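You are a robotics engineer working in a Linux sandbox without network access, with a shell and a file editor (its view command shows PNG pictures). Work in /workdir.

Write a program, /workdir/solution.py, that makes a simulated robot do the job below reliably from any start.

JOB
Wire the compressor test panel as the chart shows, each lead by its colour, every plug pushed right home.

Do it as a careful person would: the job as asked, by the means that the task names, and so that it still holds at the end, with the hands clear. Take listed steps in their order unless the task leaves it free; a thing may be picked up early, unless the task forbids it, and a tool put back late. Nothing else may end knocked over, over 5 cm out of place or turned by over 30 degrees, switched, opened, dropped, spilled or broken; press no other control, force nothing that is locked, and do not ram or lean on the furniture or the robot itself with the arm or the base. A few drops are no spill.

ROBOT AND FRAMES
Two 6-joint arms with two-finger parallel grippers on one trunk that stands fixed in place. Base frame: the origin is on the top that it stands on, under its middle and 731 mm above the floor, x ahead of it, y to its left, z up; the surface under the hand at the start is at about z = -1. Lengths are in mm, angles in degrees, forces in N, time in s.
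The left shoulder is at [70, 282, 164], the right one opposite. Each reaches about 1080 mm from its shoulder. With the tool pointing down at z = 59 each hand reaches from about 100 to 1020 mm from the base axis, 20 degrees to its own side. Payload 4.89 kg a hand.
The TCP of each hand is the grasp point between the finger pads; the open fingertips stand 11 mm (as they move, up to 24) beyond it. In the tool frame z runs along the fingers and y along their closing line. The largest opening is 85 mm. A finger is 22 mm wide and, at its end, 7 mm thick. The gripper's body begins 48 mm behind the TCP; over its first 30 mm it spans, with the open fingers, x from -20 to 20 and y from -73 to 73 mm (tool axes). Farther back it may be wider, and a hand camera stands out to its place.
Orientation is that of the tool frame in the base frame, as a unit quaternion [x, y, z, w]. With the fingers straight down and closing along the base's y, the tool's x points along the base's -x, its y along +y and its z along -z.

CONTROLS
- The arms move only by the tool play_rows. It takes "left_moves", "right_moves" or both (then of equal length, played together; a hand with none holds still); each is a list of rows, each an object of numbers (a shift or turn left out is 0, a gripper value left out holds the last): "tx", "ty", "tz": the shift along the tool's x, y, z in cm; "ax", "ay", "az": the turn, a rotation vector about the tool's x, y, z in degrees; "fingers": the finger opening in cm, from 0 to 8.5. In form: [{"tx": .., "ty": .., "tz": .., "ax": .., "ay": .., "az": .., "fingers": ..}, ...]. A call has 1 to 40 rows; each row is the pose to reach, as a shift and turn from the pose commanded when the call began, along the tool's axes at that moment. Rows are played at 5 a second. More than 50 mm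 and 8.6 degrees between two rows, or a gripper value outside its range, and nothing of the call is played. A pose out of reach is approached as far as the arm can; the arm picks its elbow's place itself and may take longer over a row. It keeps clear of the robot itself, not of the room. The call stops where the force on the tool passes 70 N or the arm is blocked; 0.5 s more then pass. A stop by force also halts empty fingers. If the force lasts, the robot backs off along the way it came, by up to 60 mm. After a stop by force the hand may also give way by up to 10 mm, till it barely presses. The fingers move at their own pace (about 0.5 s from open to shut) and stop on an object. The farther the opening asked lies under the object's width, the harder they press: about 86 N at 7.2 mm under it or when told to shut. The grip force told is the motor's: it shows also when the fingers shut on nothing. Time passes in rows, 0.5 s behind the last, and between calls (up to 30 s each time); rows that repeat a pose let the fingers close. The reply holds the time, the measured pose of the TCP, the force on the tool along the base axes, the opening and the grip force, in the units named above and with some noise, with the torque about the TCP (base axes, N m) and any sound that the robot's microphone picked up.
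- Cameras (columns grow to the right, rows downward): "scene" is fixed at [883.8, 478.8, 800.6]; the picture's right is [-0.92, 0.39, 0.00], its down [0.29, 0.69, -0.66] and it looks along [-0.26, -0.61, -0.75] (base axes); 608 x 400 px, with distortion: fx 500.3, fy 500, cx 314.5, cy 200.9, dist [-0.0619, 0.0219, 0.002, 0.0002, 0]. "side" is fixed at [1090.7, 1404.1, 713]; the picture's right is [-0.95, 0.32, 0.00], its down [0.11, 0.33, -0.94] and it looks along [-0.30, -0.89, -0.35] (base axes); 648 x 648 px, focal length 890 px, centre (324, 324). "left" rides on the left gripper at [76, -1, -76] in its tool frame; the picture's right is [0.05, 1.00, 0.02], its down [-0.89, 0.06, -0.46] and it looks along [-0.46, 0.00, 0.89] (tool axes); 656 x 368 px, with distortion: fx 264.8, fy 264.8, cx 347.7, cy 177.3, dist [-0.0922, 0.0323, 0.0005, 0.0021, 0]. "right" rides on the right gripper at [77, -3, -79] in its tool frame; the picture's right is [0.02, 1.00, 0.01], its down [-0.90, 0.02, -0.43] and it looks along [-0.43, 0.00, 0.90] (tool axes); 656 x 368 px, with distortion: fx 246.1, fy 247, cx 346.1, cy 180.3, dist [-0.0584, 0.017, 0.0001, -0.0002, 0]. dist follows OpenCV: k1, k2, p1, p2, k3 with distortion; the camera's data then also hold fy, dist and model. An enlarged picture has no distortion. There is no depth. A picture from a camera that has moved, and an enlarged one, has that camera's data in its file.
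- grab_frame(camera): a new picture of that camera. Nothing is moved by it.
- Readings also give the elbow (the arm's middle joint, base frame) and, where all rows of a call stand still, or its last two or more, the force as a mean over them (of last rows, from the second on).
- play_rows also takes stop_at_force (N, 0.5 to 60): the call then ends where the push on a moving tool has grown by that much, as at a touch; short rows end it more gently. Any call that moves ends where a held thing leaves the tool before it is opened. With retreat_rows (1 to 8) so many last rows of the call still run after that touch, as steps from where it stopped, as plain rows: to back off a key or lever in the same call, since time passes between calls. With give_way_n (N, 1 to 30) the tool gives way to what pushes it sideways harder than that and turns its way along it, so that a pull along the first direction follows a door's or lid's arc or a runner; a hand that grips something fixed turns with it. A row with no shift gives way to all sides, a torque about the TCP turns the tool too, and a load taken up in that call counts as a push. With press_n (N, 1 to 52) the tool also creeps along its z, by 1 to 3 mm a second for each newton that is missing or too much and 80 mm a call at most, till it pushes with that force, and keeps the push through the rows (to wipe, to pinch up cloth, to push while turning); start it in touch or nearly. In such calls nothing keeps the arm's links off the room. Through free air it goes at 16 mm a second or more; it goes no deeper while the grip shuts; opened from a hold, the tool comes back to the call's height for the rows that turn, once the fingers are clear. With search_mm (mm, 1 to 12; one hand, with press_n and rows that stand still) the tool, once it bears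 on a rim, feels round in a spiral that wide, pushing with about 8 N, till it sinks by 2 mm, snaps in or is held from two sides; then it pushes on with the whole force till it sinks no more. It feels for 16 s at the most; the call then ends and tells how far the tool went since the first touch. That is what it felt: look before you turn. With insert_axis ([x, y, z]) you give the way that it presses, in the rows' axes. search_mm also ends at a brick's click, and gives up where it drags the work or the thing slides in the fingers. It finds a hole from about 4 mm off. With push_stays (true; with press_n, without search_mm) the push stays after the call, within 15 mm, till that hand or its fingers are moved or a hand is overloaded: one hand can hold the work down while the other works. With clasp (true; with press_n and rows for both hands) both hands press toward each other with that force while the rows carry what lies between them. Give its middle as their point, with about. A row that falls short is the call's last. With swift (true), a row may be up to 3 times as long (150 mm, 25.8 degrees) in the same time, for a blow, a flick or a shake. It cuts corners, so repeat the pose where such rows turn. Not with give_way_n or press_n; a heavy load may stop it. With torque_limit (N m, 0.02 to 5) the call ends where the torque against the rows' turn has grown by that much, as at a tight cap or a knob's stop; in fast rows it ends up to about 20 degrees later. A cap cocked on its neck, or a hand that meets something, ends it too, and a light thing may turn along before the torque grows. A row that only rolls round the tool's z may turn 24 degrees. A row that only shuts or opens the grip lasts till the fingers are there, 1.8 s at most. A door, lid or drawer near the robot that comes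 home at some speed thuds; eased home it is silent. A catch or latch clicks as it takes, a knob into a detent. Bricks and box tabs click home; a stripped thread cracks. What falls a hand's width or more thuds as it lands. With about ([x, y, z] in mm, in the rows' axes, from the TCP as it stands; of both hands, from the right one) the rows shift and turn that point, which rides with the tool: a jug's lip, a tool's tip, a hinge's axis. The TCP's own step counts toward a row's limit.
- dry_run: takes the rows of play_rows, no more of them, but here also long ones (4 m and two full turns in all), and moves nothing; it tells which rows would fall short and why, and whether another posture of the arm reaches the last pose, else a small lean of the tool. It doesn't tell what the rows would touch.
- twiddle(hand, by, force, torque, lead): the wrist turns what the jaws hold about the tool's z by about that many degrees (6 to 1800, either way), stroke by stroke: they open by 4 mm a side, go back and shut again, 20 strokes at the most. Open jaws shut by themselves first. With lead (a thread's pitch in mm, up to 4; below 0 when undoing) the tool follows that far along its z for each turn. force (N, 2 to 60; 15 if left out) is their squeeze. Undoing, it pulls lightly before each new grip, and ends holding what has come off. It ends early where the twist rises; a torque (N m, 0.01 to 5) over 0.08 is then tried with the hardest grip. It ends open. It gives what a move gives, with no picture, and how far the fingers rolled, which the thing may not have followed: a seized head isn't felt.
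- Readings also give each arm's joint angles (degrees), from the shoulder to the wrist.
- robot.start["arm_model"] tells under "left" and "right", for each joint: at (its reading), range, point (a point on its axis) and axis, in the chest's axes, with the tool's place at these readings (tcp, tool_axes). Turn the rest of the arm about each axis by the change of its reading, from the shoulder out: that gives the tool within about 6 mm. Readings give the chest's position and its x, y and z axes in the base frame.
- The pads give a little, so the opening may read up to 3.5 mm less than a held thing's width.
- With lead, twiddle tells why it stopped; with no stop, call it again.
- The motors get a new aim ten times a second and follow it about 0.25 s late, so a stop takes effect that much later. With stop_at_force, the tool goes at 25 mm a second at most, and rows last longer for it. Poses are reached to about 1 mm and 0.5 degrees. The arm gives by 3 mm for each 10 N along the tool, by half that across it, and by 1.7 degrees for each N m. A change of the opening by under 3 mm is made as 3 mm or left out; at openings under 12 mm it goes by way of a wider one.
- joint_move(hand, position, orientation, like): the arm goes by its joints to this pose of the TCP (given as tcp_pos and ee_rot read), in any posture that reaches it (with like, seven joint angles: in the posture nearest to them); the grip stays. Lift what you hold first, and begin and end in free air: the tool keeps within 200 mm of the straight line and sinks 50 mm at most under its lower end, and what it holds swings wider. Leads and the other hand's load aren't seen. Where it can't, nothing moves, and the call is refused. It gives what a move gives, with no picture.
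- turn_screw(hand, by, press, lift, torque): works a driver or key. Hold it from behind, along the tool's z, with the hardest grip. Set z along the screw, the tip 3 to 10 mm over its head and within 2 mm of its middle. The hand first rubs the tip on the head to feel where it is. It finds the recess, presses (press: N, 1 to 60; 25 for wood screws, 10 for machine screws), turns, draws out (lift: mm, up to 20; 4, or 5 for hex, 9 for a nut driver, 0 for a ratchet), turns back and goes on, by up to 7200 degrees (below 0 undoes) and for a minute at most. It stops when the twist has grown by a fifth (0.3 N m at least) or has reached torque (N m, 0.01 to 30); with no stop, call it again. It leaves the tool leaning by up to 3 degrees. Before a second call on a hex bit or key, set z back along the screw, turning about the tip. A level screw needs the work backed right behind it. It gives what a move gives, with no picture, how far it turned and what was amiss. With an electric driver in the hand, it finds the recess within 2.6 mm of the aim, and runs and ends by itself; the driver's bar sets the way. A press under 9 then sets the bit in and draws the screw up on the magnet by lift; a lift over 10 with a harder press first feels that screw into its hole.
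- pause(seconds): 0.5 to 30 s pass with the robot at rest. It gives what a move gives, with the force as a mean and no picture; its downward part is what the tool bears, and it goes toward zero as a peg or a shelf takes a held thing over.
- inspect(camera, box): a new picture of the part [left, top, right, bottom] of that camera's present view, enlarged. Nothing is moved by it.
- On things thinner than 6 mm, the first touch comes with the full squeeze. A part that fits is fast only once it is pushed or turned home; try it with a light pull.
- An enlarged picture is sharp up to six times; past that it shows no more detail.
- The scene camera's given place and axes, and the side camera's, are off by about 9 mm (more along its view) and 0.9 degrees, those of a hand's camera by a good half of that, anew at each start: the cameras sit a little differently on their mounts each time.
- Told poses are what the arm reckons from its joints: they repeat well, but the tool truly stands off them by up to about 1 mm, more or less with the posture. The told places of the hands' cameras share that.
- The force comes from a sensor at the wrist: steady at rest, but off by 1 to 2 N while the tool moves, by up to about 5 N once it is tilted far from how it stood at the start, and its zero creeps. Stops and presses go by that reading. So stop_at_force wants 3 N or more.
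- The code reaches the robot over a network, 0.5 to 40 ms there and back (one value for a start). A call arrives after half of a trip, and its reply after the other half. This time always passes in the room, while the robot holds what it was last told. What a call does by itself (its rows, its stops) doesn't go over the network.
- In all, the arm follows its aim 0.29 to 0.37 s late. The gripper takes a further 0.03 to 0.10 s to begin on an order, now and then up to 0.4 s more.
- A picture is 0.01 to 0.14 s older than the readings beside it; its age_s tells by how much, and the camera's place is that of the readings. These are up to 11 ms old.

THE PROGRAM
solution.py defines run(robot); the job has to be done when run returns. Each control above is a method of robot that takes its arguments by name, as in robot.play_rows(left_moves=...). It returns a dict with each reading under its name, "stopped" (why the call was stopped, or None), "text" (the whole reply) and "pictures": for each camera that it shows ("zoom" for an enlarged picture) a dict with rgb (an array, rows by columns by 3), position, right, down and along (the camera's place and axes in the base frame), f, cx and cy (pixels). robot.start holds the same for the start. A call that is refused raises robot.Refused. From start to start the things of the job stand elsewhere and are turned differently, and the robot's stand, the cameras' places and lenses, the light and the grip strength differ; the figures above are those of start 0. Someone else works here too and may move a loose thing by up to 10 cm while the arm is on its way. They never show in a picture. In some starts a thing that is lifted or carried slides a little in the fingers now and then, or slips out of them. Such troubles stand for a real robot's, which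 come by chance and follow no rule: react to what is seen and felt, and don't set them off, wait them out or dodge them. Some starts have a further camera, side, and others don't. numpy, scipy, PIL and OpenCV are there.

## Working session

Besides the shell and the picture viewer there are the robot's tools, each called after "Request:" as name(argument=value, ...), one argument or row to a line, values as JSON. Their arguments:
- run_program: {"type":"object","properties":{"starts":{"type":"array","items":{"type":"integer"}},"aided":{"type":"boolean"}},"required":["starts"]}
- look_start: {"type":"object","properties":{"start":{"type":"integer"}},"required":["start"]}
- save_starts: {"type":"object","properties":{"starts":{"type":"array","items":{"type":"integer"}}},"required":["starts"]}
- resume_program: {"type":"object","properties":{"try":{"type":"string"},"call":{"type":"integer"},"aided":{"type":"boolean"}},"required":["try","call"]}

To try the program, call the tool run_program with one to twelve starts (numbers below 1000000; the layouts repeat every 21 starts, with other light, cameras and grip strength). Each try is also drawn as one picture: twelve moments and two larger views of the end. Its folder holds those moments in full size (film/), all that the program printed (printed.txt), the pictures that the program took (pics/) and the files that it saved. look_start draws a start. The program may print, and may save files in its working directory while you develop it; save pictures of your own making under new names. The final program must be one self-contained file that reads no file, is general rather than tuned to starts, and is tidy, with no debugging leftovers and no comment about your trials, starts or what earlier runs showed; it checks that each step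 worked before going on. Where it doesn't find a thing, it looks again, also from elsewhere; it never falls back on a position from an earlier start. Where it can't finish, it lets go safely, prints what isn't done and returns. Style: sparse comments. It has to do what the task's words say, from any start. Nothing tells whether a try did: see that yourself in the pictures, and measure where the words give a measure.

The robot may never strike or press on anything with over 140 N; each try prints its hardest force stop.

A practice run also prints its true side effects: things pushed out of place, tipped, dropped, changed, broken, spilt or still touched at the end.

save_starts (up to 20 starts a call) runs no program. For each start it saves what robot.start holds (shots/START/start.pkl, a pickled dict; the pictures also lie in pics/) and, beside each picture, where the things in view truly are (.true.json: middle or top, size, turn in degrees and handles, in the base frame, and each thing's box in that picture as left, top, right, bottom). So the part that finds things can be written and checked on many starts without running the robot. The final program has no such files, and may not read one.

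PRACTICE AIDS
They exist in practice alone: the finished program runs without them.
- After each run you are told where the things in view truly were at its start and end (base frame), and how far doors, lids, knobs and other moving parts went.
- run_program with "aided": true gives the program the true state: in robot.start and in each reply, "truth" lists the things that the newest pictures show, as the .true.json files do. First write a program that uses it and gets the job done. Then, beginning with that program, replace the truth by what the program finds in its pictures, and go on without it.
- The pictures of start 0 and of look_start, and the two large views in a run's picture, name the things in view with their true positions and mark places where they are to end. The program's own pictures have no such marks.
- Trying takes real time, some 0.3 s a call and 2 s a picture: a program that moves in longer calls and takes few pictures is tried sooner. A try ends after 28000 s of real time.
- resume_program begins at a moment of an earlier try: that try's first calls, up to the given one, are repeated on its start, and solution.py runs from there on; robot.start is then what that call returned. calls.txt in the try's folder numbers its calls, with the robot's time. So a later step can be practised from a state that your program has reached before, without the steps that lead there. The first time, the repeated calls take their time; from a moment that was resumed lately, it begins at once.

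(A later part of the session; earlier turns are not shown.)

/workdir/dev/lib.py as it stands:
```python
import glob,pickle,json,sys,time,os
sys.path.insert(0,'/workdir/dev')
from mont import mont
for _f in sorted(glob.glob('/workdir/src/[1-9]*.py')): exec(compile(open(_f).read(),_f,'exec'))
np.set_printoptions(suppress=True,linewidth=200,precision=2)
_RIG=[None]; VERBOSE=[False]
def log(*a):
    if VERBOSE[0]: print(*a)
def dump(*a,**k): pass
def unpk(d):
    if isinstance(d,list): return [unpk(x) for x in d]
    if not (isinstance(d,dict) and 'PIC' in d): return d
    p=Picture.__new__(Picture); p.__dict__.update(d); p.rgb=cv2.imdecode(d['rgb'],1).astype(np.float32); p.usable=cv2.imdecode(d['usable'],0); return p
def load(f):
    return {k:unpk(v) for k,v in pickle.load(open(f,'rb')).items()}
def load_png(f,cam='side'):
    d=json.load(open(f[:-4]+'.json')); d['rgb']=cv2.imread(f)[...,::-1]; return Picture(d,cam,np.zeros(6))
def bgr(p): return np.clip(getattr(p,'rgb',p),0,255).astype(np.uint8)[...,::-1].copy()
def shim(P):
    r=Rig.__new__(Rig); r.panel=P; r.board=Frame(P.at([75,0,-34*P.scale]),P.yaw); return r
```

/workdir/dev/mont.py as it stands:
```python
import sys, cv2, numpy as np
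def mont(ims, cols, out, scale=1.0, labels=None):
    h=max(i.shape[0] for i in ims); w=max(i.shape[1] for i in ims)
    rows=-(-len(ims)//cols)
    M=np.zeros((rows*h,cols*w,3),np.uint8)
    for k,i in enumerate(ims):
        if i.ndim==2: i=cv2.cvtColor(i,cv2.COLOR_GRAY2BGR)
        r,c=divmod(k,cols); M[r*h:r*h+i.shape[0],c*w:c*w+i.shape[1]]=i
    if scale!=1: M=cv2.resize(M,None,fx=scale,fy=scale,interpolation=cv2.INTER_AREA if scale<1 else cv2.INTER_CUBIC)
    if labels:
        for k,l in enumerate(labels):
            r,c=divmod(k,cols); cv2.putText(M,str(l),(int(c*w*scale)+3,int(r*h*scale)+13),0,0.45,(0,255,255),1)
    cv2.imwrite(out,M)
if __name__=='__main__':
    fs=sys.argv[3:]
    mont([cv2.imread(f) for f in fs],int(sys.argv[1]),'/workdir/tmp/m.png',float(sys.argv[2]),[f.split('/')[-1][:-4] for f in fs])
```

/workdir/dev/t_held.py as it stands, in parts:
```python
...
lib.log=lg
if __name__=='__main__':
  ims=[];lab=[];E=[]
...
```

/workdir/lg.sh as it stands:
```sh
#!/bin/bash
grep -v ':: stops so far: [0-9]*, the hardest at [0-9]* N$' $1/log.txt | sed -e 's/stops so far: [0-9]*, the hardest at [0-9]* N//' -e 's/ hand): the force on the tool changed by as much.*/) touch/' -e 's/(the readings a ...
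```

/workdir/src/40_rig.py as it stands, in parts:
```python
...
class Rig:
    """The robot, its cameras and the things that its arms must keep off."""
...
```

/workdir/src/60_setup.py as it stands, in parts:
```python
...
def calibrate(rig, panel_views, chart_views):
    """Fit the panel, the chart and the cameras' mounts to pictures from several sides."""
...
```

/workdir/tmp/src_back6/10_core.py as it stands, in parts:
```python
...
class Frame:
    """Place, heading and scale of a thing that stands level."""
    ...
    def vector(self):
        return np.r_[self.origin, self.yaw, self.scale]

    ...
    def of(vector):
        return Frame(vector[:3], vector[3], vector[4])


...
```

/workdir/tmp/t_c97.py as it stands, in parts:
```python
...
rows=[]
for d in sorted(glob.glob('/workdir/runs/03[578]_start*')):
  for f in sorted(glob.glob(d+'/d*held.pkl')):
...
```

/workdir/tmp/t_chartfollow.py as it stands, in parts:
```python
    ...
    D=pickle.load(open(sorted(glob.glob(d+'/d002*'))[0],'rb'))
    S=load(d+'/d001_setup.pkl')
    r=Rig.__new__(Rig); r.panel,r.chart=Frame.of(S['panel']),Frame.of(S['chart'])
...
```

Request:
run_program(
  starts=[104,106,107,108,110,113,116,118,119,120,122,123],
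)

```text
start 104: the program ran to its end; ended at 693 s after 351 calls; force stops 0; side effects: none; picture: runs/041_start104/film.png
truly, at the start (base frame, mm): black test lead middle [620.0, -70.0, 11.0]; black bullet plug middle [511.0, -75.0, 14.0], turned 85.0 degrees; black bullet plug middle [547.0, -14.0, 14.0], turned 49.0 degrees; red test lead middle [589.0, -333.0, 11.0]; red bullet plug middle [503.0, -304.0, 14.0], turned 75.0 degrees; red bullet plug middle [490.0, -316.0, 14.0], turned 85.0 degrees; yellow test lead middle [618.0, 33.0, 11.0]; yellow bullet plug middle [519.0, 19.0, 14.0], turned 85.0 degrees; yellow bullet plug middle [522.0, 63.0, 14.0], turned 85.0 degrees; blue test lead middle [618.0, -307.0, 12.0]; blue bullet plug middle [523.0, -261.0, 14.0], turned 71.0 degrees; blue bullet plug middle [565.0, -234.0, 14.0], turned 33.0 degrees; white test lead middle [632.0, -159.0, 11.0]; white bullet plug middle [540.0, -171.0, 14.0], turned 89.0 degrees; white bullet plug middle [533.0, -121.0, 14.0], turned 88.0 degrees; compressor test panel middle [410.0, -140.0, 44.0], turned 85.0 degrees
truly, at the end (base frame, mm): black test lead middle [542.0, -278.0, 27.0]; black bullet plug middle [446.0, -328.0, 49.0], turned 85.0 degrees; black bullet plug middle [457.0, -206.0, 49.0], turned 85.0 degrees; red test lead middle [533.0, -258.0, 31.0]; red bullet plug middle [449.0, -294.0, 49.0], turned 86.0 degrees; red bullet plug middle [460.0, -171.0, 49.0], turned 86.0 degrees; yellow test lead middle [544.0, -182.0, 29.0]; yellow bullet plug middle [452.0, -259.0, 49.0], turned 86.0 degrees; yellow bullet plug middle [467.0, -83.0, 49.0], turned 85.0 degrees; blue test lead middle [558.0, -107.0, 28.0]; blue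 bullet plug middle [464.0, -137.0, 49.0], turned 85.0 degrees; blue bullet plug middle [470.0, -49.0, 50.0], turned 84.0 degrees; white test lead middle [567.0, 3.0, 38.0]; white bullet plug middle [478.0, 39.0, 50.0], turned -95.0 degrees; white bullet plug middle [473.0, -14.0, 49.0], turned 85.0 degrees; compressor test panel middle [409.0, -140.0, 44.0], turned 85.0 degrees
Trying again: the fingers did not get hold of the red lead
All plugs are home.

start 106: the program ran to its end; ended at 535 s after 292 calls; force stops 0; side effects: none; picture: runs/041_start106/film.png
truly, at the start (base frame, mm): black test lead middle [591.0, 75.0, 13.0]; black bullet plug middle [506.0, 37.0, 16.0], turned 121.0 degrees; black bullet plug middle [487.0, 73.0, 16.0], turned 99.0 degrees; red test lead middle [646.0, -173.0, 15.0]; red bullet plug middle [590.0, -234.0, 16.0], turned 105.0 degrees; red bullet plug middle [553.0, -231.0, 16.0], turned 138.0 degrees; yellow test lead middle [584.0, 179.0, 13.0]; yellow bullet plug middle [532.0, 119.0, 16.0], turned 146.0 degrees; yellow bullet plug middle [489.0, 119.0, 16.0], turned 125.0 degrees; blue test lead middle [634.0, -132.0, 14.0]; blue bullet plug middle [559.0, -136.0, 16.0], turned 97.0 degrees; blue bullet plug middle [538.0, -183.0, 16.0], turned 131.0 degrees; white test lead middle [580.0, -45.0, 13.0]; white bullet plug middle [492.0, -101.0, 16.0], turned 94.0 degrees; white bullet plug middle [489.0, -47.0, 16.0], turned 134.0 degrees; compressor test panel middle [413.0, -57.0, 47.0], turned 99.0 degrees
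truly, at the end (base frame, mm): black test lead middle [591.0, 75.0, 13.0]; black bullet plug middle [506.0, 37.0, 16.0], turned 121.0 degrees; black bullet plug middle [487.0, 73.0, 16.0], turned 99.0 degrees; red test lead middle [646.0, -173.0, 15.0]; red bullet plug middle [590.0, -234.0, 16.0], turned 105.0 degrees; red bullet plug middle [553.0, -231.0, 16.0], turned 138.0 degrees; yellow test lead middle [584.0, 179.0, 13.0]; yellow bullet plug middle [532.0, 119.0, 16.0], turned 146.0 degrees; yellow bullet plug middle [489.0, 119.0, 16.0], turned 125.0 degrees; blue test lead middle [634.0, -132.0, 14.0]; blue bullet plug middle [559.0, -136.0, 16.0], turned 97.0 degrees; blue bullet plug middle [538.0, -183.0, 16.0], turned 131.0 degrees; white test lead middle [580.0, -45.0, 13.0]; white bullet plug middle [492.0, -101.0, 16.0], turned 94.0 degrees; white bullet plug middle [489.0, -47.0, 16.0], turned 134.0 degrees; compressor test panel middle [413.0, -57.0, 47.0], turned 99.0 degrees
Trying again: the fingers did not get hold of the white lead
Trying again: the fingers did not get hold of the black lead
Trying again: the fingers did not get hold of the yellow lead
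Trying again: the fingers did not get hold of the blue lead
Trying again: the fingers did not get hold of the white lead
Trying again: the fingers did not get hold of the black lead
Trying again: the fingers did not get hold of the blue lead
Trying again: the fingers did not get hold of the yellow lead
Trying again: the fingers did not get hold of the red lead
Trying again: the fingers did not get hold of the white lead
Trying again: the fingers did not get hold of the red lead
Trying again: the fingers did not get hold of the black lead
Stopped: the fingers did not get hold of the blue lead
Not wired: C, R, S, T1, T2A, T2B, HERM, COM, FAN, M

start 107: the program ran to its end; ended at 613 s after 314 calls; force stops 0; side effects: none; picture: runs/041_start107/film.png
truly, at the start (base frame, mm): black test lead middle [654.0, 137.0, 9.0]; black bullet plug middle [578.0, 89.0, 12.0], turned 122.0 degrees; black bullet plug middle [548.0, 135.0, 12.0], turned 109.0 degrees; red test lead middle [625.0, -141.0, 9.0]; red bullet plug middle [524.0, -189.0, 12.0], turned 111.0 degrees; red bullet plug middle [538.0, -124.0, 12.0], turned 92.0 degrees; yellow test lead middle [629.0, 242.0, 7.0]; yellow bullet plug middle [550.0, 174.0, 12.0], turned 102.0 degrees; yellow bullet plug middle [544.0, 219.0, 12.0], turned 134.0 degrees; blue test lead middle [604.0, -47.0, 9.0]; blue bullet plug middle [511.0, -123.0, 12.0], turned 149.0 degrees; blue bullet plug middle [569.0, -85.0, 12.0], turned 137.0 degrees; white test lead middle [635.0, 29.0, 9.0]; white bullet plug middle [519.0, 14.0, 12.0], turned 99.0 degrees; white bullet plug middle [563.0, 51.0, 12.0], turned 89.0 degrees; compressor test panel middle [435.0, 5.0, 40.0], turned 95.0 degrees
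truly, at the end (base frame, mm): black test lead middle [584.0, -99.0, 29.0]; black bullet plug middle [498.0, -159.0, 45.0], turned 95.0 degrees; black bullet plug middle [488.0, -47.0, 45.0], turned 95.0 degrees; red test lead middle [581.0, -64.0, 26.0]; red bullet plug middle [495.0, -128.0, 45.0], turned 96.0 degrees; red bullet plug middle [485.0, -15.0, 45.0], turned 95.0 degrees; yellow test lead middle [570.0, -5.0, 24.0]; yellow bullet plug middle [492.0, -96.0, 45.0], turned 96.0 degrees; yellow bullet plug middle [478.0, 66.0, 45.0], turned 95.0 degrees; blue test lead middle [567.0, 80.0, 23.0]; blue bullet plug middle [483.0, 17.0, 44.0], turned 96.0 degrees; blue bullet plug middle [476.0, 98.0, 45.0], turned 95.0 degrees; white test lead middle [561.0, 174.0, 27.0]; white bullet plug middle [472.0, 130.0, 45.0], turned 95.0 degrees; white bullet plug middle [468.0, 179.0, 45.0], turned 95.0 degrees; compressor test panel middle [434.0, 5.0, 40.0], turned 95.0 degrees
All plugs are home.

start 108: the program ran to its end; ended at 1927 s after 780 calls; force stops 1, the hardest at 122 N; side effects: panel board was pushed out of place; picture: runs/041_start108/film.png
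truly, at the start (base frame, mm): black test lead middle [609.0, 108.0, 9.0]; black bullet plug middle [550.0, 68.0, 13.0], turned 96.0 degrees; black bullet plug middle [482.0, 123.0, 13.0], turned 88.0 degrees; red test lead middle [638.0, -209.0, 9.0]; red bullet plug middle [593.0, -166.0, 13.0], turned 30.0 degrees; red bullet plug middle [533.0, -211.0, 13.0], turned 50.0 degrees; yellow test lead middle [566.0, 241.0, 6.0]; yellow bullet plug middle [520.0, 164.0, 13.0], turned 123.0 degrees; yellow bullet plug middle [490.0, 171.0, 13.0], turned 154.0 degrees; blue test lead middle [617.0, -25.0, 10.0]; blue bullet plug middle [589.0, -107.0, 13.0], turned 137.0 degrees; blue bullet plug middle [546.0, -109.0, 13.0], turned 153.0 degrees; white test lead middle [592.0, -16.0, 9.0]; white bullet plug middle [501.0, -46.0, 13.0], turned 58.0 degrees; white bullet plug middle [500.0, -1.0, 13.0], turned 116.0 degrees; compressor test panel middle [433.0, -31.0, 44.0], turned 102.0 degrees
truly, at the end (base frame, mm): black test lead middle [698.0, -262.0, 16.0]; black bullet plug middle [640.0, -357.0, 4.0], turned 136.0 degrees; black bullet plug middle [606.0, -273.0, 48.0], turned 105.0 degrees; red test lead middle [669.0, -166.0, 31.0]; red bullet plug middle [565.0, -117.0, 48.0], turned 104.0 degrees; red bullet plug middle [596.0, -239.0, 48.0], turned -75.0 degrees; yellow test lead middle [642.0, -100.0, 33.0]; yellow bullet plug middle [542.0, -29.0, 47.0], turned 103.0 degrees; yellow bullet plug middle [588.0, -204.0, 48.0], turned 109.0 degrees; blue test lead middle [634.0, -8.0, 26.0]; blue bullet plug middle [557.0, -82.0, 47.0], turned 103.0 degrees; blue bullet plug middle [534.0, 5.0, 47.0], turned 104.0 degrees; white test lead middle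 [591.0, 121.0, 28.0]; white bullet plug middle [525.0, 40.0, 47.0], turned 104.0 degrees; white bullet plug middle [511.0, 93.0, 47.0], turned 104.0 degrees; compressor test panel middle [506.0, -104.0, 42.0], turned 104.0 degrees
Trying again: a black plug is not where it was seen
Trying again: a black plug is not where it was seen
Trying again: a black plug is not where it was seen
Trying again: a black plug is not where it was seen
Trying again: the panel could not be backed
Trying again: a black plug is not where it was seen
Trying again: the black lead is out of reach
Trying again: the black lead is out of reach
Not wired: T1, M

start 110: the program ran to its end; ended at 957 s after 407 calls; force stops 0; side effects: none; picture: runs/041_start110/film.png
truly, at the start (base frame, mm): black test lead middle [415.0, 106.0, 11.0]; black bullet plug middle [352.0, 0.0, 13.0], turned 140.0 degrees; black bullet plug middle [339.0, 87.0, 13.0], turned 145.0 degrees; red test lead middle [572.0, -120.0, 10.0]; red bullet plug middle [512.0, -192.0, 13.0], turned 131.0 degrees; red bullet plug middle [488.0, -178.0, 13.0], turned 128.0 degrees; yellow test lead middle [382.0, 182.0, 9.0]; yellow bullet plug middle [326.0, 159.0, 15.0], turned 82.0 degrees; yellow bullet plug middle [277.0, 140.0, 13.0], turned 126.0 degrees; blue test lead middle [522.0, -82.0, 10.0]; blue bullet plug middle [442.0, -153.0, 13.0], turned 117.0 degrees; blue bullet plug middle [447.0, -124.0, 13.0], turned 126.0 degrees; white test lead middle [449.0, 33.0, 10.0]; white bullet plug middle [400.0, -81.0, 13.0], turned 159.0 degrees; white bullet plug middle [352.0, 40.0, 13.0], turned 128.0 degrees; compressor test panel middle [316.0, -90.0, 43.0], turned 123.0 degrees
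truly, at the end (base frame, mm): black test lead middle [495.0, -113.0, 28.0]; black bullet plug middle [454.0, -219.0, 48.0], turned 123.0 degrees; black bullet plug middle [389.0, -115.0, 48.0], turned 122.0 degrees; red test lead middle [475.0, -89.0, 36.0]; red bullet plug middle [371.0, -87.0, 48.0], turned -41.0 degrees; red bullet plug middle [437.0, -189.0, 48.0], turned 123.0 degrees; yellow test lead middle [436.0, -35.0, 33.0]; yellow bullet plug middle [324.0, -12.0, 48.0], turned -58.0 degrees; yellow bullet plug middle [418.0, -161.0, 48.0], turned 122.0 degrees; blue test lead middle [406.0, 31.0, 26.0]; blue bullet plug middle [353.0, -58.0, 48.0], turned 122.0 degrees; blue bullet plug middle [306.0, 17.0, 48.0], turned 122.0 degrees; white test lead middle [356.0, 110.0, 38.0]; white bullet plug middle [259.0, 91.0, 49.0], turned -58.0 degrees; white bullet plug middle [288.0, 46.0, 48.0], turned 123.0 degrees; wiring job board middle [411.0, -28.0, 1.0], turned 123.0 degrees
All plugs are home.

start 113: the program ran to its end; ended at 688 s after 335 calls; force stops 0; side effects: none; picture: runs/041_start113/film.png
truly, at the start (base frame, mm): black test lead middle [427.0, 139.0, 14.0]; black bullet plug middle [367.0, 62.0, 17.0], turned 99.0 degrees; black bullet plug middle [328.0, 121.0, 17.0], turned 106.0 degrees; red test lead middle [576.0, -99.0, 14.0]; red bullet plug middle [488.0, -150.0, 17.0], turned 115.0 degrees; red bullet plug middle [491.0, -124.0, 17.0], turned 127.0 degrees; yellow test lead middle [343.0, 187.0, 15.0]; yellow bullet plug middle [255.0, 191.0, 17.0], turned 108.0 degrees; yellow bullet plug middle [257.0, 142.0, 17.0], turned 124.0 degrees; blue test lead middle [537.0, 2.0, 14.0];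 blue bullet plug middle [490.0, -59.0, 17.0], turned 122.0 degrees; blue bullet plug middle [452.0, -69.0, 17.0], turned 133.0 degrees; white test lead middle [475.0, 87.0, 17.0]; white bullet plug middle [418.0, 30.0, 17.0], turned 117.0 degrees; white bullet plug middle [425.0, -2.0, 18.0], turned 148.0 degrees; blue shirt middle [559.0, -477.0, 48.0], its own corners (two of the hem, then the upper outer ends) [[493.0, -411.0, 9.0], [581.0, -473.0, 5.0], [409.0, -499.0, 16.0], [561.0, -386.0, 5.0]], the middle of its top edge [606.0, -582.0, 9.0], 12% lying open
truly, at the end (base frame, mm): black test lead middle [489.0, -65.0, 39.0]; black bullet plug middle [381.0, -70.0, 50.0], turned 128.0 degrees; black bullet plug middle [450.0, -157.0, 50.0], turned -51.0 degrees; red test lead middle [465.0, -31.0, 31.0]; red bullet plug middle [430.0, -133.0, 49.0], turned 128.0 degrees; red bullet plug middle [362.0, -46.0, 50.0], turned 128.0 degrees; yellow test lead middle [418.0, 3.0, 32.0]; yellow bullet plug middle [313.0, 17.0, 50.0], turned 128.0 degrees; yellow bullet plug middle [411.0, -108.0, 49.0], turned 127.0 degrees; blue test lead middle [381.0, 64.0, 30.0]; blue bullet plug middle [294.0, 41.0, 49.0], turned 126.0 degrees; blue bullet plug middle [342.0, -21.0, 49.0], turned 128.0 degrees; white test lead middle [322.0, 152.0, 31.0]; white bullet plug middle [274.0, 66.0, 49.0], turned 128.0 degrees; white bullet plug middle [244.0, 105.0, 49.0], turned 128.0 degrees; compressor test panel middle [309.0, -56.0, 45.0], turned 128.0 degrees
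All plugs are home.

start 116: the program ran to its end; ended at 659 s after 320 calls; force stops 0; side effects: none; picture: runs/041_start116/film.png
truly, at the start (base frame, mm): black test lead middle [598.0, 47.0, 16.0]; black bullet plug middle [527.0, -19.0, 17.0], turned 125.0 degrees; black bullet plug middle [503.0, 22.0, 17.0], turned 98.0 degrees; red test lead middle [576.0, -346.0, 11.0]; red bullet plug middle [471.0, -310.0, 17.0], turned 65.0 degrees; red bullet plug middle [525.0, -283.0, 17.0], turned 34.0 degrees; yellow test lead middle [604.0, 73.0, 14.0]; yellow bullet plug middle [540.0, 81.0, 17.0], turned 46.0 degrees; yellow bullet plug middle [510.0, 54.0, 17.0], turned 102.0 degrees; blue test lead middle [598.0, -186.0, 16.0]; blue bullet plug middle [519.0, -192.0, 18.0], turned 65.0 degrees; blue bullet plug middle [502.0, -216.0, 17.0], turned 109.0 degrees; white test lead middle [558.0, -125.0, 14.0]; white bullet plug middle [461.0, -93.0, 17.0], turned 40.0 degrees; white bullet plug middle [488.0, -85.0, 17.0], turned 91.0 degrees; compressor test panel middle [392.0, -110.0, 44.0], turned 91.0 degrees
truly, at the end (base frame, mm): black test lead middle [523.0, -219.0, 30.0]; black bullet plug middle [433.0, -276.0, 49.0], turned 91.0 degrees; black bullet plug middle [432.0, -166.0, 48.0], turned 90.0 degrees; red test lead middle [523.0, -181.0, 29.0]; red bullet plug middle [433.0, -245.0, 48.0], turned 92.0 degrees; red bullet plug middle [433.0, -135.0, 48.0], turned 88.0 degrees; yellow test lead middle [506.0, -128.0, 33.0]; yellow bullet plug middle [431.0, -55.0, 48.0], turned -91.0 degrees; yellow bullet plug middle [432.0, -214.0, 49.0], turned 91.0 degrees; blue test lead middle [523.0, -57.0, 31.0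]; blue bullet plug middle [432.0, -104.0, 49.0], turned 90.0 degrees; blue bullet plug middle [431.0, -24.0, 49.0], turned 90.0 degrees; white test lead middle [516.0, 20.0, 28.0]; white bullet plug middle [432.0, 56.0, 49.0], turned 90.0 degrees; white bullet plug middle [431.0, 7.0, 49.0], turned 90.0 degrees; compressor test panel middle [384.0, -111.0, 44.0], turned 90.0 degrees
All plugs are home.

start 118: the program ran to its end; ended at 603 s after 308 calls; force stops 0; side effects: none; picture: runs/041_start118/film.png
truly, at the start (base frame, mm): black test lead middle [610.0, -91.0, 10.0]; black bullet plug middle [517.0, -97.0, 13.0], turned 68.0 degrees; black bullet plug middle [525.0, -45.0, 13.0], turned 112.0 degrees; red test lead middle [546.0, -347.0, 10.0]; red bullet plug middle [443.0, -342.0, 13.0], turned 75.0 degrees; red bullet plug middle [461.0, -323.0, 13.0], turned 87.0 degrees; yellow test lead middle [598.0, -30.0, 12.0]; yellow bullet plug middle [485.0, -6.0, 13.0], turned 87.0 degrees; yellow bullet plug middle [543.0, 21.0, 13.0], turned 71.0 degrees; blue test lead middle [563.0, -247.0, 10.0]; blue bullet plug middle [464.0, -250.0, 13.0], turned 77.0 degrees; blue bullet plug middle [472.0, -229.0, 13.0], turned 87.0 degrees; white test lead middle [557.0, -174.0, 10.0]; white bullet plug middle [459.0, -141.0, 13.0], turned 51.0 degrees; white bullet plug middle [484.0, -135.0, 13.0], turned 83.0 degrees; wiring chart middle [194.0, -126.0, 128.0], turned 82.0 degrees
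truly, at the end (base frame, mm): black test lead middle [511.0, -278.0, 28.0]; black bullet plug middle [416.0, -316.0, 45.0], turned 84.0 degrees; black bullet plug middle [428.0, -205.0, 45.0], turned 86.0 degrees; red test lead middle [515.0, -244.0, 26.0]; red bullet plug middle [420.0, -285.0, 45.0], turned 85.0 degrees; red bullet plug middle [431.0, -174.0, 45.0], turned 85.0 degrees; yellow test lead middle [517.0, -187.0, 28.0]; yellow bullet plug middle [423.0, -253.0, 45.0], turned 85.0 degrees; yellow bullet plug middle [440.0, -94.0, 45.0], turned 84.0 degrees; blue test lead middle [528.0, -120.0, 26.0]; blue bullet plug middle [434.0, -143.0, 45.0], turned 84.0 degrees; blue bullet plug middle [442.0, -63.0, 45.0], turned 84.0 degrees; white test lead middle [538.0, -29.0, 29.0]; white bullet plug middle [445.0, -32.0, 45.0], turned 84.0 degrees; white bullet plug middle [450.0, 17.0, 45.0], turned 80.0 degrees; wiring chart middle [200.0, -127.0, 128.0], turned 83.0 degrees
All plugs are home.

start 119: the program ran to its end; ended at 617 s after 323 calls; force stops 0; side effects: none; picture: runs/041_start119/film.png
truly, at the start (base frame, mm): black test lead middle [667.0, 100.0, 11.0]; black bullet plug middle [563.0, 112.0, 15.0], turned 56.0 degrees; black bullet plug middle [592.0, 154.0, 15.0], turned 64.0 degrees; red test lead middle [614.0, -122.0, 11.0]; red bullet plug middle [564.0, -180.0, 15.0], turned 102.0 degrees; red bullet plug middle [489.0, -130.0, 15.0], turned 117.0 degrees; yellow test lead middle [645.0, 195.0, 11.0]; yellow bullet plug middle [522.0, 191.0, 15.0], turned 88.0 degrees; yellow bullet plug middle [592.0, 246.0, 15.0], turned 96.0 degrees; blue test lead middle [635.0, -46.0, 11.0]; blue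 bullet plug middle [573.0, -72.0, 15.0], turned 83.0 degrees; blue bullet plug middle [519.0, -63.0, 15.0], turned 125.0 degrees; white test lead middle [618.0, 39.0, 11.0]; white bullet plug middle [547.0, 34.0, 15.0], turned 52.0 degrees; white bullet plug middle [510.0, 91.0, 15.0], turned 66.0 degrees; blue shirt middle [324.0, -434.0, 43.0], its own corners (two of the hem, then the upper outer ends) [[323.0, -338.0, 5.0], [342.0, -446.0, 2.0], [199.0, -343.0, 12.0], [390.0, -369.0, 2.0]], the middle of its top edge [279.0, -541.0, 5.0], 12% lying open
truly, at the end (base frame, mm): black test lead middle [565.0, -105.0, 35.0]; black bullet plug middle [484.0, -29.0, 49.0], turned 85.0 degrees; black bullet plug middle [474.0, -148.0, 49.0], turned -95.0 degrees; red test lead middle [559.0, -59.0, 30.0]; red bullet plug middle [487.0, 4.0, 49.0], turned 84.0 degrees; red bullet plug middle [477.0, -115.0, 49.0], turned 85.0 degrees; yellow test lead middle [572.0, 3.0, 28.0]; yellow bullet plug middle [480.0, -81.0, 49.0], turned 85.0 degrees; yellow bullet plug middle [495.0, 89.0, 49.0], turned 85.0 degrees; blue test lead middle [586.0, 75.0, 27.0]; blue bullet plug middle [490.0, 37.0, 49.0], turned 84.0 degrees; blue bullet plug middle [498.0, 123.0, 49.0], turned 85.0 degrees; white test lead middle [596.0, 191.0, 30.0]; white bullet plug middle [501.0, 156.0, 49.0], turned 84.0 degrees; white bullet plug middle [506.0, 208.0, 49.0], turned 85.0 degrees; compressor test panel middle [439.0, 35.0, 44.0], turned 85.0 degrees
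All plugs are home.

start 120: the program ran to its end; ended at 672 s after 344 calls; force stops 0; side effects: none; picture: runs/041_start120/film.png
truly, at the start (base frame, mm): black test lead middle [610.0, -134.0, 7.0]; black bullet plug middle [517.0, -135.0, 11.0], turned 58.0 degrees; black bullet plug middle [536.0, -58.0, 11.0], turned 25.0 degrees; red test lead middle [557.0, -391.0, 7.0]; red bullet plug middle [497.0, -403.0, 11.0], turned 36.0 degrees; red bullet plug middle [448.0, -329.0, 11.0], turned 59.0 degrees; yellow test lead middle [583.0, -71.0, 10.0]; yellow bullet plug middle [489.0, -37.0, 11.0], turned 42.0 degrees; yellow bullet plug middle [515.0, -3.0, 11.0], turned 85.0 degrees; blue test lead middle [607.0, -257.0, 9.0]; blue bullet plug middle [531.0, -283.0, 11.0], turned 70.0 degrees; blue bullet plug middle [503.0, -262.0, 11.0], turned 120.0 degrees; white test lead middle [568.0, -186.0, 8.0]; white bullet plug middle [472.0, -193.0, 11.0], turned 56.0 degrees; white bullet plug middle [483.0, -117.0, 11.0], turned 88.0 degrees; compressor test panel middle [398.0, -175.0, 42.0], turned 81.0 degrees
truly, at the end (base frame, mm): black test lead middle [521.0, -319.0, 27.0]; black bullet plug middle [440.0, -244.0, 47.0], turned -98.0 degrees; black bullet plug middle [421.0, -369.0, 47.0], turned -98.0 degrees; red test lead middle [506.0, -281.0, 28.0]; red bullet plug middle [445.0, -209.0, 47.0], turned 81.0 degrees; red bullet plug middle [426.0, -334.0, 47.0], turned 82.0 degrees; yellow test lead middle [520.0, -223.0, 33.0]; yellow bullet plug middle [459.0, -120.0, 47.0], turned 79.0 degrees; yellow bullet plug middle [431.0, -298.0, 47.0], turned 83.0 degrees; blue test lead middle [545.0, -135.0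, 34.0]; blue bullet plug middle [465.0, -85.0, 47.0], turned 33.0 degrees; blue bullet plug middle [450.0, -174.0, 47.0], turned 82.0 degrees; white test lead middle [566.0, -34.0, 35.0]; white bullet plug middle [478.0, 5.0, 47.0], turned -99.0 degrees; white bullet plug middle [471.0, -50.0, 47.0], turned 81.0 degrees; wiring chart middle [212.0, -103.0, 125.0], turned 77.0 degrees
All plugs are home.

start 122: the program ran to its end; ended at 632 s after 315 calls; force stops 0; side effects: none; picture: runs/041_start122/film.png
truly, at the start (base frame, mm): black test lead middle [607.0, 56.0, 9.0]; black bullet plug middle [543.0, 7.0, 12.0], turned 107.0 degrees; black bullet plug middle [497.0, 35.0, 12.0], turned 100.0 degrees; red test lead middle [661.0, -266.0, 9.0]; red bullet plug middle [567.0, -267.0, 12.0], turned 83.0 degrees; red bullet plug middle [568.0, -228.0, 12.0], turned 71.0 degrees; yellow test lead middle [632.0, 131.0, 9.0]; yellow bullet plug middle [550.0, 88.0, 12.0], turned 103.0 degrees; yellow bullet plug middle [540.0, 115.0, 12.0], turned 82.0 degrees; blue test lead middle [611.0, -150.0, 9.0]; blue bullet plug middle [568.0, -181.0, 12.0], turned 70.0 degrees; blue bullet plug middle [495.0, -184.0, 12.0], turned 108.0 degrees; white test lead middle [616.0, -40.0, 9.0]; white bullet plug middle [532.0, -112.0, 12.0], turned 109.0 degrees; white bullet plug middle [542.0, -65.0, 12.0], turned 143.0 degrees; compressor test panel middle [413.0, -92.0, 39.0], turned 96.0 degrees
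truly, at the end (base frame, mm): black test lead middle [561.0, -186.0, 25.0]; black bullet plug middle [476.0, -249.0, 44.0], turned 97.0 degrees; black bullet plug middle [464.0, -141.0, 44.0], turned 96.0 degrees; red test lead middle [558.0, -154.0, 24.0]; red bullet plug middle [473.0, -219.0, 43.0], turned 96.0 degrees; red bullet plug middle [462.0, -111.0, 44.0], turned 95.0 degrees; yellow test lead middle [547.0, -103.0, 26.0]; yellow bullet plug middle [470.0, -189.0, 44.0], turned 97.0 degrees; yellow bullet plug middle [452.0, -33.0, 44.0], turned 96.0 degrees; blue test lead middle [537.0, -41.0, 25.0]; blue bullet plug middle [449.0, -3.0, 44.0], turned 95.0 degrees; blue bullet plug middle [458.0, -81.0, 44.0], turned 97.0 degrees; white test lead middle [529.0, 55.0, 25.0]; white bullet plug middle [440.0, 75.0, 44.0], turned 97.0 degrees; white bullet plug middle [445.0, 27.0, 44.0], turned 97.0 degrees; compressor test panel middle [412.0, -92.0, 39.0], turned 96.0 degrees
All plugs are home.

start 123: the program ran to its end; ended at 678 s after 343 calls; force stops 0; side effects: none; picture: runs/041_start123/film.png
truly, at the start (base frame, mm): black test lead middle [368.0, 173.0, 7.0]; black bullet plug middle [283.0, 104.0, 10.0], turned 136.0 degrees; black bullet plug middle [276.0, 178.0, 10.0], turned 98.0 degrees; red test lead middle [530.0, -50.0, 8.0]; red bullet plug middle [453.0, -66.0, 11.0], turned 95.0 degrees; red bullet plug middle [467.0, -136.0, 10.0], turned 133.0 degrees; yellow test lead middle [247.0, 271.0, 8.0]; yellow bullet plug middle [223.0, 170.0, 11.0], turned -170.0 degrees; yellow bullet plug middle [232.0, 197.0, 10.0], turned -167.0 degrees; blue test lead middle [497.0, -49.0, 10.0]; blue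 bullet plug middle [398.0, -85.0, 10.0], turned 90.0 degrees; blue bullet plug middle [408.0, -45.0, 10.0], turned 111.0 degrees; white test lead middle [427.0, 98.0, 7.0]; white bullet plug middle [333.0, 43.0, 10.0], turned 132.0 degrees; white bullet plug middle [344.0, 99.0, 10.0], turned 119.0 degrees; wiring job board middle [329.0, 46.0, -2.0], turned 132.0 degrees
truly, at the end (base frame, mm): black test lead middle [432.0, -32.0, 32.0]; black bullet plug middle [321.0, -39.0, 45.0], turned 131.0 degrees; black bullet plug middle [398.0, -128.0, 45.0], turned -47.0 degrees; red test lead middle [408.0, -5.0, 33.0]; red bullet plug middle [298.0, -14.0, 44.0], turned 133.0 degrees; red bullet plug middle [376.0, -103.0, 44.0], turned -49.0 degrees; yellow test lead middle [364.0, 33.0, 31.0]; yellow bullet plug middle [242.0, 49.0, 44.0], turned 132.0 degrees; yellow bullet plug middle [354.0, -78.0, 44.0], turned -50.0 degrees; blue test lead middle [324.0, 93.0, 33.0]; blue bullet plug middle [221.0, 74.0, 44.0], turned 131.0 degrees; blue bullet plug middle [277.0, 10.0, 44.0], turned -52.0 degrees; white test lead middle [241.0, 182.0, 23.0]; white bullet plug middle [165.0, 137.0, 44.0], turned 130.0 degrees; white bullet plug middle [199.0, 99.0, 44.0], turned 132.0 degrees; compressor test panel middle [244.0, -29.0, 39.0], turned 131.0 degrees
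All plugs are home.
```

```bash
cd /workdir; ./lg.sh runs/041_start106 200 | grep -v -E "seat|loose" | head -16; echo; ./lg.sh runs/041_start108 170 | grep -E "FAILED|cannot|AGAIN|pull|landed|chart|caught|panel|::" | grep -v -E "heard: snap$|row [2-5] \((left|right)\) touch" | head -24; echo; ./lg.sh runs/041_start110 170 | grep -E "FAILED|cannot|AGAIN|pull|landed|chart|caught|::|True" | grep -v -E "heard: snap$|row [2-5] \((left|right)\) touch" | head -12
```

```text
0.0 rough [443.93 -42.29 48. 9. 1.17] [ 203.46 -127.18 275.77 9.64 1. ]
15.2 cal True [466.23 -48.96 64.53 11.18 1.28] [ 190.32 -119.35 274.11 11.3 1.01] ['black', 'red', 'yellow', 'black', 'red', 'blue', 'yellow', 'blue', 'white', 'white']
47.9 panel 27 [-1.64 -0.59 0.03 -0.14 0. ]
79.4 grasp 278 white left None 350.0 300.0 [ 31 -5 -29] 8 plug 5.0 [45 -7 7] 20.77
114.8 close [('white', 0.84, 5), ('white', 0.85, 5), ('white', 0.83, 4), ('white', 0.84, 5)]
114.8 grasp 312 white left None 350.0 300.0 [ 32 -2 -34] 8 plug 38.24 [34 -3 5] 24.65
120.8 shut 0.0 [-0.1 0.7 0.1]
125.0 FAILED the fingers did not get hold of the white lead
128.9 grasp 375 black left None 410.0 460.0 [ 62 77 -38] 8 plug 17.74 [34 -6 9] 20.77
138.7 close [('black', 0.48, 2), ('black', 0.52, 2), ('black', 0.48, 2), ('black', 0.52, 3)]
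138.7 grasp 379 black left None 410.0 460.0 [ 61 78 -36] 0 plug 12.25 [32 1 -1] 19.37
144.6 shut 0.0 [ 0.2 0.6 -0.1]
148.8 FAILED the fingers did not get hold of the black lead
180.8 grasp 286 yellow left None 410.0 460.0 [ 82 160 -38] 16 plug 9.31 [37 5 -7] 20.78
213.5 close [('yellow', 0.84, 22), ('yellow', 0.86, 23), ('yellow', 0.84, 23), ('yellow', 0.83, 21)]
213.5 grasp 267 yellow left None 410.0 460.0 [ 61 161 -33] 0 plug 5.0 [37 0 1] 20.78

807.8 FAILED a black plug is not where it was seen
916.2 :: stopped in row 2 (right hand): the force on the tool passed its limit at 122 N 
920.4 panel 70 [ 76.46 -71.14 -0.19 1.56 -0. ]
951.7 FAILED a black plug is not where it was seen
955.9 panel 37 [ 0.57 -0.47 -0.1 -0.07 -0. ]
988.9 AGAIN M 3.39
1061.7 panel 37 [-0.49 0.72 -0.07 -0.04 -0. ]
1094.2 AGAIN M -1.59
1158.3 panel 35 [-1.22 -0.27 -0.14 0.25 -0. ]
1223.4 FAILED a black plug is not where it was seen
1294.2 FAILED a black plug is not where it was seen
1327.0 AGAIN M 3.36
1398.0 panel 34 [-0.39 0.99 -0.05 -0.05 -0. ]
1430.6 AGAIN M -1.48
1493.3 panel 33 [-1.01 -0.4 -0.03 0.24 -0. ]
1525.0 AGAIN M 3.13
1559.1 :: right hand out of reach, approached as far as the arm can: row 3 (row 3: the arm would meet the other arm; short by 14.0 mm and 5.0 degrees)
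1559.1 chart 16 [-0.21 -0.19 0. 0.1 0. ]
1559.1 FAILED the panel could not be backed
1560.0 :: right hand out of reach, approached as far as the arm can: row 1 (row 1: the arm would meet the other arm; short by 20.0 mm and 0.0 degrees)
1595.5 AGAIN M -1.71
1664.0 panel 33 [-1.28 -0.31 -0.02 0.33 -0. ]
1729.9 FAILED a black plug is not where it was seen
1764.8 FAILED the black lead is out of reach

15.8 cal True [349.05 -67.56 47.57 33.67 1.22] [ 136.33 -242.05 258.73 34.02 0.99] ['black', 'red', 'yellow', 'black', 'red', 'blue', 'yellow', 'blue', 'white', 'white']
818.9 chart 6 [-0.21 -0.18 0. 0.1 0. ]
```

```bash
cd /workdir && cat > dev/t_cal.py <<'EOF'
# t_cal.py 'glob' : recalibrate from setup dumps, compare with the median of the layout
from lib import *
import lib
ref={}
for f in glob.glob('/workdir/runs/0*/log.txt'):
    for l in open(f):
        if ' cal True' in l:
            ref.setdefault(int(f.split('start')[1].split('/')[0])%21,[]).append([float(x) for x in l.split('[')[1].split(']')[0].split()])
ref={k:np.median(v,0) for k,v in ref.items()}
ls=least_squares; fits=[]
def spy(*a,**k):
    r=ls(*a,**k); fits.append(r); return r
lib.least_squares=spy
def setup(d):
    S=load(d+'/d001_setup.pkl')
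    r=Rig.__new__(Rig); r.panel,r.chart=Frame.of(S['panel']),Frame.of(S['chart'])
    r.fix={c:np.zeros(6) for c in ('left','right','scene','side')}
    for p in S['cal']+S['cp']: p.fix=r.fix[p.camera]
    del r.fix['side']
    return r,S
if __name__=='__main__':
  for pat in sys.argv[1:]:
    for d in sorted(glob.glob('/workdir/runs/'+pat)):
        r,S=setup(d); k=int(d.split('start')[1])%21; p0=r.panel.vector(); del fits[:]; t=time.time()
        ok=calibrate(r,S['cal'],S['cp'][-3:])
        print(d[14:].replace('start',''),k,ok,'err',(r.panel.vector()-ref[k])[:4].round(1),'L',r.fix['left'].round(1),'R',r.fix['right'].round(1),[(f.nfev,int(f.cost),len(f.fun)) for f in fits],'%.0fs'%(time.time()-t),flush=True)
EOF
cd dev && python t_cal.py '041*' | tr -s ' '
```

```text
041_104 20 True err [ 0.7 -0. 0.6 -0.3] L [ 4. 2.6 4.3 -0.1 0.1 0.5] R [ 3.5 -3.4 -3.2 0.3 -0.7 0.4] [(25, 23, 228), (6, 27, 284)] 1s
041_106 1 True err [12.3 1.3 11.5 2.3] L [ -8.1 7.9 -20.6 -0.5 0.8 -1.8] R [ -5.5 31.8 -23.7 3.1 0.6 -1.7] [(37, 272, 196), (6, 89, 220)] 1s
041_107 2 True err [ 0.6 -0.6 1.1 -0.1] L [ 2.6 0.4 0.8 -0.1 -0.2 0.2] R [-0. 0. -1. 0.1 -0.6 -0. ] [(22, 14, 220), (4, 16, 262)] 1s
041_108 3 True err [ 0.3 -0.2 0. 0.1] L [ -0.4 2.6 -10.4 0.1 0.4 0.2] R [-1. 5.5 6.8 0.4 0.4 -0.3] [(27, 17, 220), (5, 15, 276)] 1s
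041_110 5 True err [-0.1 0.2 -0.7 0.3] L [-1.1 -4.8 4.4 0.2 0.7 -0.4] R [-1.9 -1.7 -1.9 0.2 0.6 -0.5] [(23, 12, 226), (10, 16, 300)] 1s
041_113 8 True err [-0.1 1. 1.4 -0. ] L [ 1.4 4.4 -4.1 0.6 0.7 0.1] R [ 3.6 5.8 5.2 -0.3 -0.5 0.2] [(30, 12, 208), (5, 13, 292)] 1s
041_116 11 True err [-0.5 0.5 -1. 0. ] L [ 6.4 -7.1 4.2 -0.3 -0.1 -0.1] R [ 1.1 5.9 -2.2 -0. -0.1 0.1] [(26, 45, 212), (4, 10, 266)] 1s
041_118 13 True err [-0.5 0.1 -0.2 -0. ] L [-1.1 1.4 4.2 0.2 0. 0.4] R [ 5.9 4.5 0.6 0.1 0.1 -0.2] [(26, 11, 270), (4, 11, 296)] 1s
041_119 14 True err [ 0.3 0.2 0.4 -0. ] L [-0.5 0.1 2. -0.9 -0.2 -0.4] R [-2.3 3. 3.2 0.5 0.5 0.4] [(26, 9, 220), (4, 10, 252)] 1s
041_120 15 True err [-1.5 0.6 1.5 -0.3] L [ 3.6 2.3 -5.9 -0. 0.6 0.4] R [ 3.6 -8.6 8.8 0.2 0.3 0.3] [(31, 164, 188), (12, 14, 294)] 1s
041_122 17 True err [ 0.3 0. -0.1 0.1] L [ 2.1 4.1 -1.2 -0.2 0.1 0.1] R [-0.2 3. 2.7 0.6 0. -0. ] [(22, 140, 250), (9, 9, 304)] 1s
041_123 18 True err [-0.2 -0.4 -2.3 -0.5] L [ 2. 3.9 -6.9 -0. -0.1 0.6] R [-5.2 1.5 -6.6 0.3 -0.3 0.1] [(22, 154, 242), (9, 21, 288)] 1s
```

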